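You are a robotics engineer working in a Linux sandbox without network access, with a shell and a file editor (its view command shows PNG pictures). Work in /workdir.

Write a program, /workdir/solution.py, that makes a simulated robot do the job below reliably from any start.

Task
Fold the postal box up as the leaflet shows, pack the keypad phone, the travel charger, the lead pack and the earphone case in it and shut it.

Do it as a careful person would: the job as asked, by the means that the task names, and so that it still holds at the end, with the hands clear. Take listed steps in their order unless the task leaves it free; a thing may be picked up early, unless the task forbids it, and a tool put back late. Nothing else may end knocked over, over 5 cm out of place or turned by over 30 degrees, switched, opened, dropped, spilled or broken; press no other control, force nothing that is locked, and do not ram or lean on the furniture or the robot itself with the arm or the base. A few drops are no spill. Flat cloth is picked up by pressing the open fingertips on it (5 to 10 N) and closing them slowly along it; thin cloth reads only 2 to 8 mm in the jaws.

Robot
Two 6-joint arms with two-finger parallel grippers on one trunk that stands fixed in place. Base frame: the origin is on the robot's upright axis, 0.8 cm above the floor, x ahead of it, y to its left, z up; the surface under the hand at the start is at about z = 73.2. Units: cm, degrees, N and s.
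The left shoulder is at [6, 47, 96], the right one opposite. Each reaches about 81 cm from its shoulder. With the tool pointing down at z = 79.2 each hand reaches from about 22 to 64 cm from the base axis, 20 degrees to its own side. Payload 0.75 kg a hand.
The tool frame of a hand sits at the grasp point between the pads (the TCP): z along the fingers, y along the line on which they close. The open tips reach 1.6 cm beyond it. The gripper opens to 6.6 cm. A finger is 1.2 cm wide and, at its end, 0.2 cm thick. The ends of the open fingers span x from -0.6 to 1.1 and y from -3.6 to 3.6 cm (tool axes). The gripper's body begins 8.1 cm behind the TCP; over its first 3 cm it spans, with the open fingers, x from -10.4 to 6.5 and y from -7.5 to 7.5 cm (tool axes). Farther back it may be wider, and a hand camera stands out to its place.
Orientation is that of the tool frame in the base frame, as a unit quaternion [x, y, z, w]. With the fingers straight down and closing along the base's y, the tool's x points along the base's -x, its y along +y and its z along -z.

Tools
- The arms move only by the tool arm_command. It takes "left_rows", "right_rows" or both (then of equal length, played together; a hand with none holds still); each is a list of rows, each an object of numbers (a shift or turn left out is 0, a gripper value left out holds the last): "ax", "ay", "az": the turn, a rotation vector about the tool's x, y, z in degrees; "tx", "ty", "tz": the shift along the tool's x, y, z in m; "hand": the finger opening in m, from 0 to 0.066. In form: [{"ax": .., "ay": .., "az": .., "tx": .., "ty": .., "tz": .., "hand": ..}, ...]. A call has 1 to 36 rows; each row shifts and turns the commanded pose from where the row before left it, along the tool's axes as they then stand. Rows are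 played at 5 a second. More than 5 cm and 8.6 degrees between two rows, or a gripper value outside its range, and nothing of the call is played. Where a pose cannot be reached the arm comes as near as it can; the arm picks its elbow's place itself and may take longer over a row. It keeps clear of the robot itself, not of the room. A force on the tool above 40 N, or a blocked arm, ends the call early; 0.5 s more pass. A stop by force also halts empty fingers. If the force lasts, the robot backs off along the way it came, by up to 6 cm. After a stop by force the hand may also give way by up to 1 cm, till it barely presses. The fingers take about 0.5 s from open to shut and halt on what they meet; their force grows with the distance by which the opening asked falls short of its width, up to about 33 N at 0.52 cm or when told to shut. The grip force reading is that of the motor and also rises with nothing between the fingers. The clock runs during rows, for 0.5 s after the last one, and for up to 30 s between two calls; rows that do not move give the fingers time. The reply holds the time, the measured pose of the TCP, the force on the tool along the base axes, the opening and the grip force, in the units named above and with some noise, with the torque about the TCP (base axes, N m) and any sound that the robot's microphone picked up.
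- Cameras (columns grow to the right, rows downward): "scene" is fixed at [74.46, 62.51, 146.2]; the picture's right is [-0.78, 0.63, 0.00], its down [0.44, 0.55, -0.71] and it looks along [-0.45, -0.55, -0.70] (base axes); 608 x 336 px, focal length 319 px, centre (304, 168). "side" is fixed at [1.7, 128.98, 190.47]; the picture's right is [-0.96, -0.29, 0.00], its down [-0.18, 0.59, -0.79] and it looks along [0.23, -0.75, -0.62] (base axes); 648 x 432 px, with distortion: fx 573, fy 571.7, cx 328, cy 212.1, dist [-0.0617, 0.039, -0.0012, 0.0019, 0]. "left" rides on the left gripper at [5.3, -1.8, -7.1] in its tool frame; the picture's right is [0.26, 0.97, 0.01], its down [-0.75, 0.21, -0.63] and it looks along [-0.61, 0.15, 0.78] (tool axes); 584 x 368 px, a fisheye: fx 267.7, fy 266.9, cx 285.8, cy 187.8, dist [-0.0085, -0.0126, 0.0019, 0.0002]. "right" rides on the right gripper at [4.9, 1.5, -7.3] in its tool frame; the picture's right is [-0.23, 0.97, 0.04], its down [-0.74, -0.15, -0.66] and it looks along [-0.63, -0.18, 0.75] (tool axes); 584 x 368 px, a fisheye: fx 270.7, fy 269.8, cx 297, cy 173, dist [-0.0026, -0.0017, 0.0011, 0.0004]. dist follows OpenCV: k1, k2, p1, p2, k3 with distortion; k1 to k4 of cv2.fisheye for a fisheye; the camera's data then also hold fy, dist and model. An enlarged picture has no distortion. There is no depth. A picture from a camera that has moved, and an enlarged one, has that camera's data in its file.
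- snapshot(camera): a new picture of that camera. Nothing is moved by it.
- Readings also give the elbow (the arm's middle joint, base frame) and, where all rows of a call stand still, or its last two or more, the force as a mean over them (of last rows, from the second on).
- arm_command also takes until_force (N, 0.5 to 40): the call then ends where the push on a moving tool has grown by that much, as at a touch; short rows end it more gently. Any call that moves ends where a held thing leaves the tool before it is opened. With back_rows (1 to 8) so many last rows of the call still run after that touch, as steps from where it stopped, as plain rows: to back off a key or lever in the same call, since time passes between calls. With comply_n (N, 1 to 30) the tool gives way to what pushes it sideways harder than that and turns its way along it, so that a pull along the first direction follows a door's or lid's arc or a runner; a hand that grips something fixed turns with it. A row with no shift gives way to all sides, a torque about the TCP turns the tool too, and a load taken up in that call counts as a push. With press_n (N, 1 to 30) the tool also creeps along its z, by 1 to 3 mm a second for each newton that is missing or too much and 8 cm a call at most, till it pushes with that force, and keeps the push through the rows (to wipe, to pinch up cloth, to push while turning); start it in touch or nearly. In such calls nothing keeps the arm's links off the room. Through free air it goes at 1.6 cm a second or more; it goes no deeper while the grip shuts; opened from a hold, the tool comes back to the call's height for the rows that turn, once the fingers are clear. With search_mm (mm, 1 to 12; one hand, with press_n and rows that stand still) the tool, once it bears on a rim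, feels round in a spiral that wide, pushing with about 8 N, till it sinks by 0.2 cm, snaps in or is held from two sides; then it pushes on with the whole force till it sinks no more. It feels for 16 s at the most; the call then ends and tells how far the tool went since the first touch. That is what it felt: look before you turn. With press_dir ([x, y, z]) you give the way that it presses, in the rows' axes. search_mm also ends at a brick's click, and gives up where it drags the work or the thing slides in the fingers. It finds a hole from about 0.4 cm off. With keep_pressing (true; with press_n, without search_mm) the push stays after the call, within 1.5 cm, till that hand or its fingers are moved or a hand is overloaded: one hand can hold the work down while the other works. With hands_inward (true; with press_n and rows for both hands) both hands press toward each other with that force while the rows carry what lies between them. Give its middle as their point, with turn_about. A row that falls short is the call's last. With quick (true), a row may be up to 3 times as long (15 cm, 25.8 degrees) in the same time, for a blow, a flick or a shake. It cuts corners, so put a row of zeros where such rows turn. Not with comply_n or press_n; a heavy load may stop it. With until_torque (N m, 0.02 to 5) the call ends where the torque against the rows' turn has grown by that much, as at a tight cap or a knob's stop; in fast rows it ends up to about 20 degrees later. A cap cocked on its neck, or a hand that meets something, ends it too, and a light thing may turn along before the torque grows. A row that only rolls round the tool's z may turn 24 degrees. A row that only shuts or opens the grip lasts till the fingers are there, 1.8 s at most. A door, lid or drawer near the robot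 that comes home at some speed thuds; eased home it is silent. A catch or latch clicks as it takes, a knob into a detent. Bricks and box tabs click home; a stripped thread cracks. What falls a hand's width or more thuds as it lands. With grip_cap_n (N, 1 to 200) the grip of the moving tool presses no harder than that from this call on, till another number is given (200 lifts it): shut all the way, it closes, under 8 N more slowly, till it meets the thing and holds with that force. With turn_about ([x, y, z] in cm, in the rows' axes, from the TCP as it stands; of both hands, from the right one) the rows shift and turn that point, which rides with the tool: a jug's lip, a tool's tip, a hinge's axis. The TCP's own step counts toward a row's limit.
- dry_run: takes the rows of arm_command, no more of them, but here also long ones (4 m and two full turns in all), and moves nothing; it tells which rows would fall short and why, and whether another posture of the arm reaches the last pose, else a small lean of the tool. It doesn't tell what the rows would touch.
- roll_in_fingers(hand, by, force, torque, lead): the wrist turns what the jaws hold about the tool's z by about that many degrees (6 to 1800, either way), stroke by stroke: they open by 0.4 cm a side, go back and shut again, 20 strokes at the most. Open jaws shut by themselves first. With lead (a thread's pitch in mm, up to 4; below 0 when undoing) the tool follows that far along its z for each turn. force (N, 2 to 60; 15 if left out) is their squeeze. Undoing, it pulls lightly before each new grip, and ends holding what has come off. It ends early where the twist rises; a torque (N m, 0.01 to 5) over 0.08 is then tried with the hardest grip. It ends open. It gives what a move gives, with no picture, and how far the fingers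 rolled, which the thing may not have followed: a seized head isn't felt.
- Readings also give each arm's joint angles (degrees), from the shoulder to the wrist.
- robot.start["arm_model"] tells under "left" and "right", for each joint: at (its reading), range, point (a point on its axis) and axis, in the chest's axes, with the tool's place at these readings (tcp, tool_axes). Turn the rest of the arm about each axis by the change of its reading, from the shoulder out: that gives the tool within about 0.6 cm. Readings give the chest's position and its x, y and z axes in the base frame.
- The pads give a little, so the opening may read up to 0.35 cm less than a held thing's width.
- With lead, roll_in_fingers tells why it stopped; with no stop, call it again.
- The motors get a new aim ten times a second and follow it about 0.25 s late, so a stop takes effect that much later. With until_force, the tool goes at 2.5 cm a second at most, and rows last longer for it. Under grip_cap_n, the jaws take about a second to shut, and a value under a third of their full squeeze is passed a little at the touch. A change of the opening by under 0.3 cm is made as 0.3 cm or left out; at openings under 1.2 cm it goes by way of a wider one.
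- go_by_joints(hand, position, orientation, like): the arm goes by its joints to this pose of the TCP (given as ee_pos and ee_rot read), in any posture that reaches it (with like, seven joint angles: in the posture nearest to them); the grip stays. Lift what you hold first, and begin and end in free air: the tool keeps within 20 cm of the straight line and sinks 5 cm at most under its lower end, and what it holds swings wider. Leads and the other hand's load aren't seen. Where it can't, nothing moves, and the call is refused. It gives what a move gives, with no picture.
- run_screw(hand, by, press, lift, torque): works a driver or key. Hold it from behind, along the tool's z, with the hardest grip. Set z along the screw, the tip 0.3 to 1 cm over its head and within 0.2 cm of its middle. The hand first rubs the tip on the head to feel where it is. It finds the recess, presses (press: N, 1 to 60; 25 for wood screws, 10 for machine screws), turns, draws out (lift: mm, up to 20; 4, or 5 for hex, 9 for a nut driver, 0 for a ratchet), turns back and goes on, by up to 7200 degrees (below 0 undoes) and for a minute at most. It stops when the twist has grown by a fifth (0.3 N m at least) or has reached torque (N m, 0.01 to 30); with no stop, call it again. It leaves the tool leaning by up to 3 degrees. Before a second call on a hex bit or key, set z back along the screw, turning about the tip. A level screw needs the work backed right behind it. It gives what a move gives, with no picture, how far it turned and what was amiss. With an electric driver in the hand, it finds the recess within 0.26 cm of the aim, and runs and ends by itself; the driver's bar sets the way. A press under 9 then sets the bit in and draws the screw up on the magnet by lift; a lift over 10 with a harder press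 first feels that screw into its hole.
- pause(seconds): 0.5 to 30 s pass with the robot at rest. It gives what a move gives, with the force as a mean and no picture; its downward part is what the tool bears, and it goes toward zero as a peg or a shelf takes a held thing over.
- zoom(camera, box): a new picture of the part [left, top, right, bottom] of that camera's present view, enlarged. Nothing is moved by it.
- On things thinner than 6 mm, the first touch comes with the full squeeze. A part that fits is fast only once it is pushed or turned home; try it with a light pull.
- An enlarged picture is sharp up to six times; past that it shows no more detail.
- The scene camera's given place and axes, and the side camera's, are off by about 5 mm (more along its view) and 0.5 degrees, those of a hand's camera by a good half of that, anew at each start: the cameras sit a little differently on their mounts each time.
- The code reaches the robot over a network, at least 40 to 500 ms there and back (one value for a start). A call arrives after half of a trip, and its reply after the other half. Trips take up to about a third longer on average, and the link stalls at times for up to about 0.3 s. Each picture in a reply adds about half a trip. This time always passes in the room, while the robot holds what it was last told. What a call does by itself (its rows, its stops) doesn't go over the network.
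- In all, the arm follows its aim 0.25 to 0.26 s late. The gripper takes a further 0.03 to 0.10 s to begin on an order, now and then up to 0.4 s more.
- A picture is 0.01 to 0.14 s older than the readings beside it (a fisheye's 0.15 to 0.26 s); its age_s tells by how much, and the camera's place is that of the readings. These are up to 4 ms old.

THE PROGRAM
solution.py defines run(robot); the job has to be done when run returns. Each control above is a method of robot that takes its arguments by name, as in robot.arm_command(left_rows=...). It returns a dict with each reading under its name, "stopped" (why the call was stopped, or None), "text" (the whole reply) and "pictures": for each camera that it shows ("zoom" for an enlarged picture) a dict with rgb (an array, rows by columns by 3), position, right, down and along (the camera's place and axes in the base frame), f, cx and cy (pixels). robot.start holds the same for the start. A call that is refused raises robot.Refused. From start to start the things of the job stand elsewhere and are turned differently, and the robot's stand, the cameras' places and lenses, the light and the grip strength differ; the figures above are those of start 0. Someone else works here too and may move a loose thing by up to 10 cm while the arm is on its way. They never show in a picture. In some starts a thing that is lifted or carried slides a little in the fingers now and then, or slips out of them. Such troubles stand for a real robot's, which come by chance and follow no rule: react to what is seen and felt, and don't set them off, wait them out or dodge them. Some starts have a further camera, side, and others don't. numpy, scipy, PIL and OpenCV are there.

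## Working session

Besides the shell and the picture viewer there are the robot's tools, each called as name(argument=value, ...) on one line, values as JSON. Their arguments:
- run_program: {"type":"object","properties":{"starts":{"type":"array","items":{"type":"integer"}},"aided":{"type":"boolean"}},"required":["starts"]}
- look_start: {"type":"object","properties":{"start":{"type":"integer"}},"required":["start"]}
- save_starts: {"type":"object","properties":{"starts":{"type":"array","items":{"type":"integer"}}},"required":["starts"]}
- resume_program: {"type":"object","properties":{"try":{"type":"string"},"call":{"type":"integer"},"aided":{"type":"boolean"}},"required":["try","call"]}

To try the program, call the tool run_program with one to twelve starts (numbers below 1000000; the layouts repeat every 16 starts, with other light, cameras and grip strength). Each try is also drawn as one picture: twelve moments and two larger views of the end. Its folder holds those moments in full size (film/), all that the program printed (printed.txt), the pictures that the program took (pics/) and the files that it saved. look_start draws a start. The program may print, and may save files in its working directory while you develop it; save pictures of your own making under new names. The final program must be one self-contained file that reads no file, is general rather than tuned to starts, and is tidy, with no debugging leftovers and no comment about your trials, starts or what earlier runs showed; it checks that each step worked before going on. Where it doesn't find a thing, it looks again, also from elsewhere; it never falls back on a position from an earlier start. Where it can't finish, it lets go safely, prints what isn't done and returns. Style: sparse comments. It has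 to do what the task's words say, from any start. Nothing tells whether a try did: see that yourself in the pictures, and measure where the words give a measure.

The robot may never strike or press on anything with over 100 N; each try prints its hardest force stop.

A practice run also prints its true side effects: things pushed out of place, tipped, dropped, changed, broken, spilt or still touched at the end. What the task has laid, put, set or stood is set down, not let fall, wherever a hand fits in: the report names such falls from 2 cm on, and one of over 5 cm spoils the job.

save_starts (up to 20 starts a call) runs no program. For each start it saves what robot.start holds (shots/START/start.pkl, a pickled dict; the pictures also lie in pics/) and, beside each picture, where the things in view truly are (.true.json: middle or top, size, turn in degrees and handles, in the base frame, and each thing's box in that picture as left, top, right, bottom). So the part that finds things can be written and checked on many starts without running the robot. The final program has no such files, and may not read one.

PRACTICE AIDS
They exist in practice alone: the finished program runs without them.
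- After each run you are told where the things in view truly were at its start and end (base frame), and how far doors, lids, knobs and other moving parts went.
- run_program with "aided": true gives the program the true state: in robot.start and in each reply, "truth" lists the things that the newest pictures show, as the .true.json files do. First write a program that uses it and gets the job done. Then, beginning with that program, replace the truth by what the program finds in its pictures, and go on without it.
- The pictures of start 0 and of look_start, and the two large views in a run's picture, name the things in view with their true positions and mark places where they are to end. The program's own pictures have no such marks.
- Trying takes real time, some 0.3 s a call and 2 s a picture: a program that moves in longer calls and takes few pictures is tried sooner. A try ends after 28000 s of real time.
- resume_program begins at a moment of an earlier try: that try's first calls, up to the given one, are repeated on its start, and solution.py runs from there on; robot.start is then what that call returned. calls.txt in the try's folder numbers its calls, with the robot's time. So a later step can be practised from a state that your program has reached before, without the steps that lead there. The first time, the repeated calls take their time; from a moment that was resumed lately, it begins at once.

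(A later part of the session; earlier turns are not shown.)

View /tmp/e1.png

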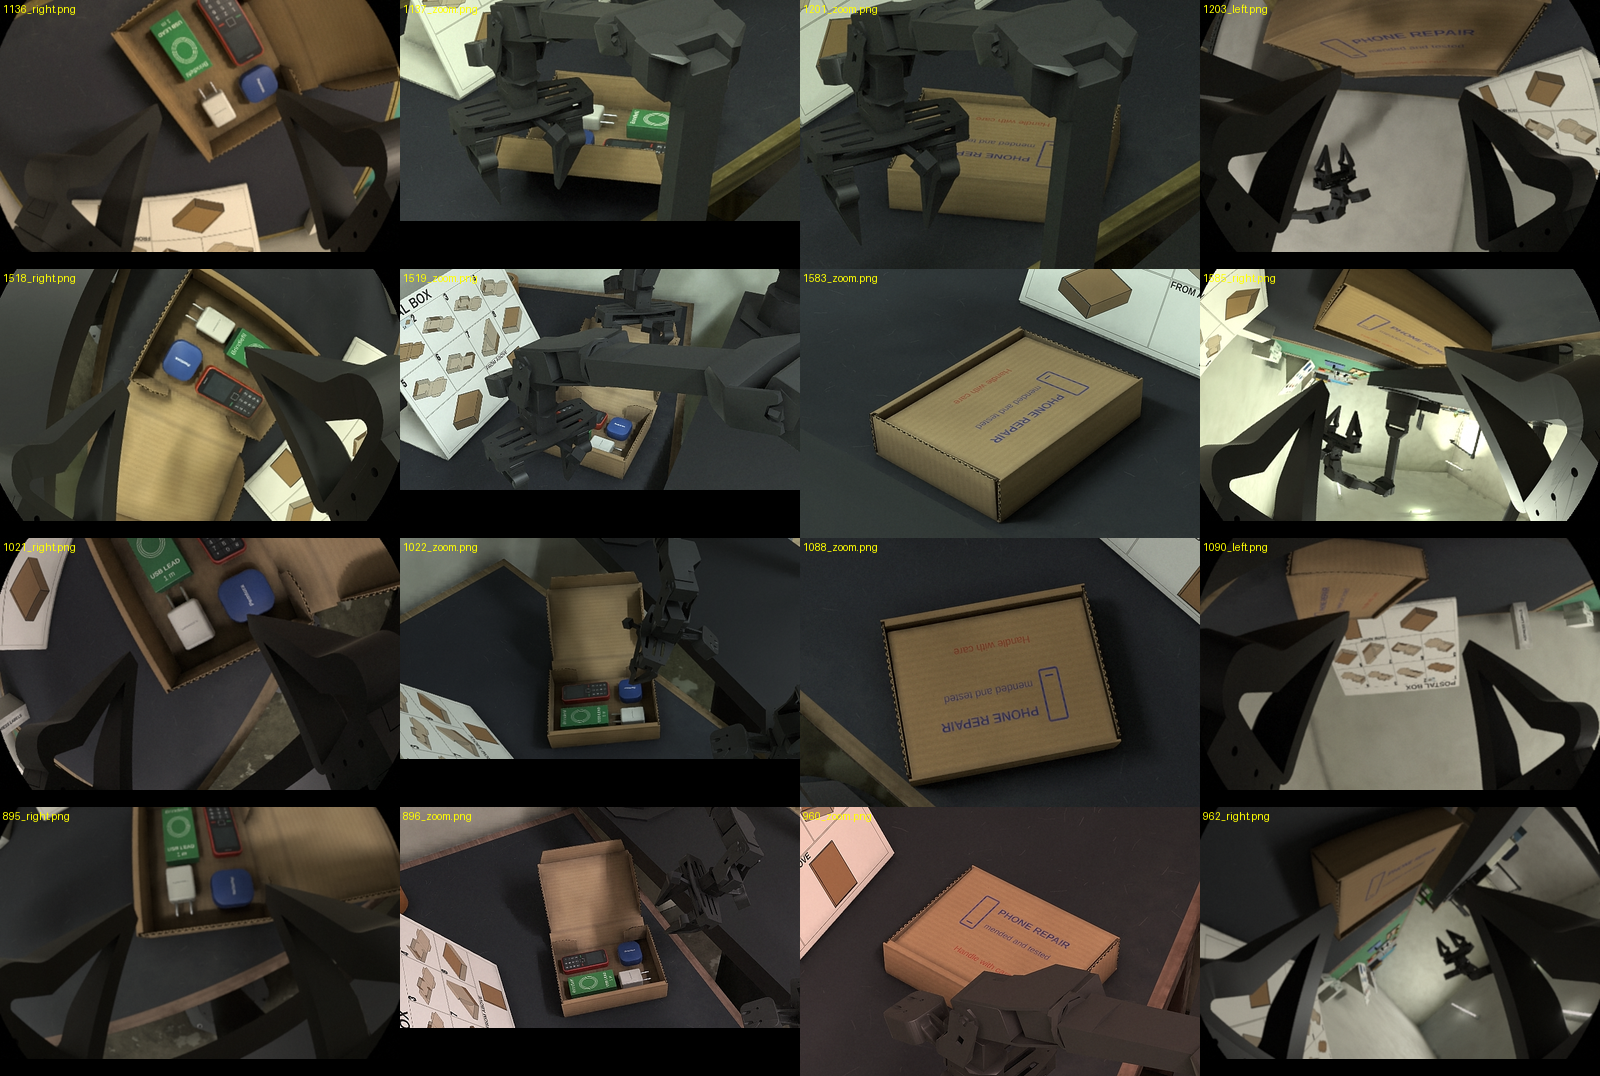

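View /tmp/e2.png

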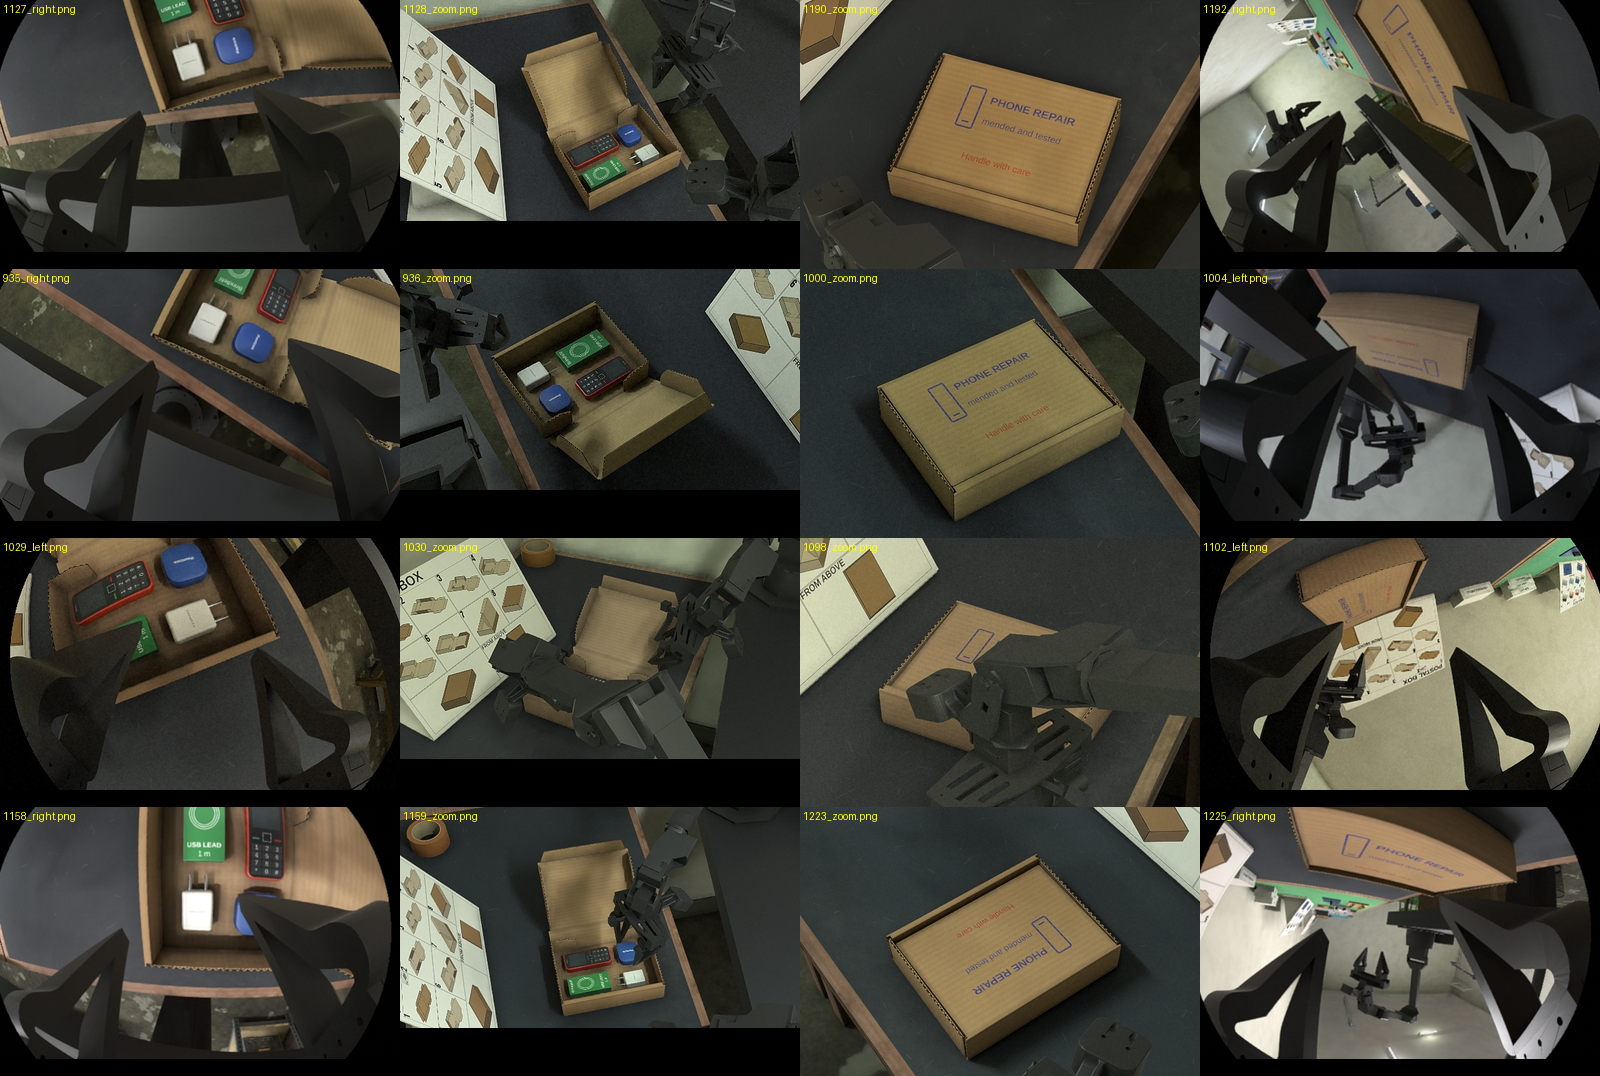

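```bash
cd /workdir && for d in runs/123_start570051 runs/124_start570238; do echo "== $d"; head -3 $d/calls.txt | cut -c1-220; grep -n -i -B4 -A4 "passed its limit" $d/calls.txt | cut -c1-260; done; cat /tmp/idx.py | head -30; cmp solution.py old/solution_123.py && echo unchanged; grep -n -E "truth|open\(|imread|imwrite|pickle|\.save\(" solution.py | head; wc -l solution.py
```

```text
== runs/123_start570051
1 0.1 s snapshot
2 0.2 s snapshot
3 0.4 s snapshot
== runs/124_start570238
1 0.1 s snapshot
2 0.5 s snapshot
3 0.8 s snapshot
import sys,glob
run=sys.argv[1]
calls=[l.split() for l in open(run+'/calls.txt')]
pc=[(int(c[0]),float(c[1]),c[3]) for c in calls if c[3] in('snapshot','zoom')]
fs=sorted((f for f in glob.glob(run+'/pics/*.png') if not f.split('/')[-1].startswith('000_')),key=lambda f:int(f.split('/')[-1].split('_')[0]))
print(len(pc),len(fs))
out=[]
for (n,t,k),f in zip(pc,fs):
    if n>=int(sys.argv[2]): out.append(f'{n}:{t:.0f}:{f.split("/")[-1][:-4]}')
print(' '.join(out))
unchanged
2161 solution.py
```

View /workdir/runs/124_start570238/film.png

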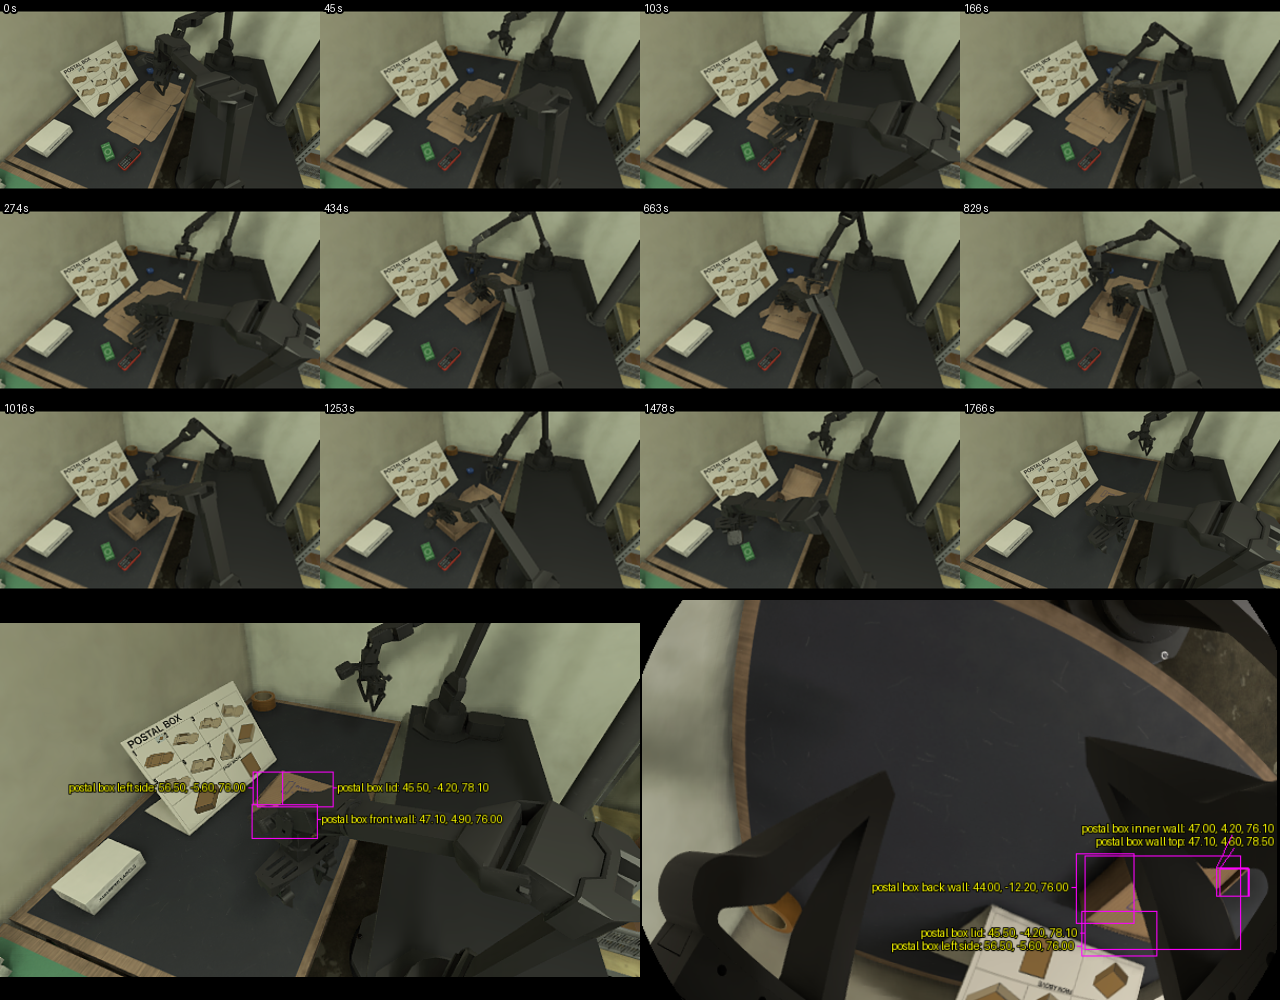

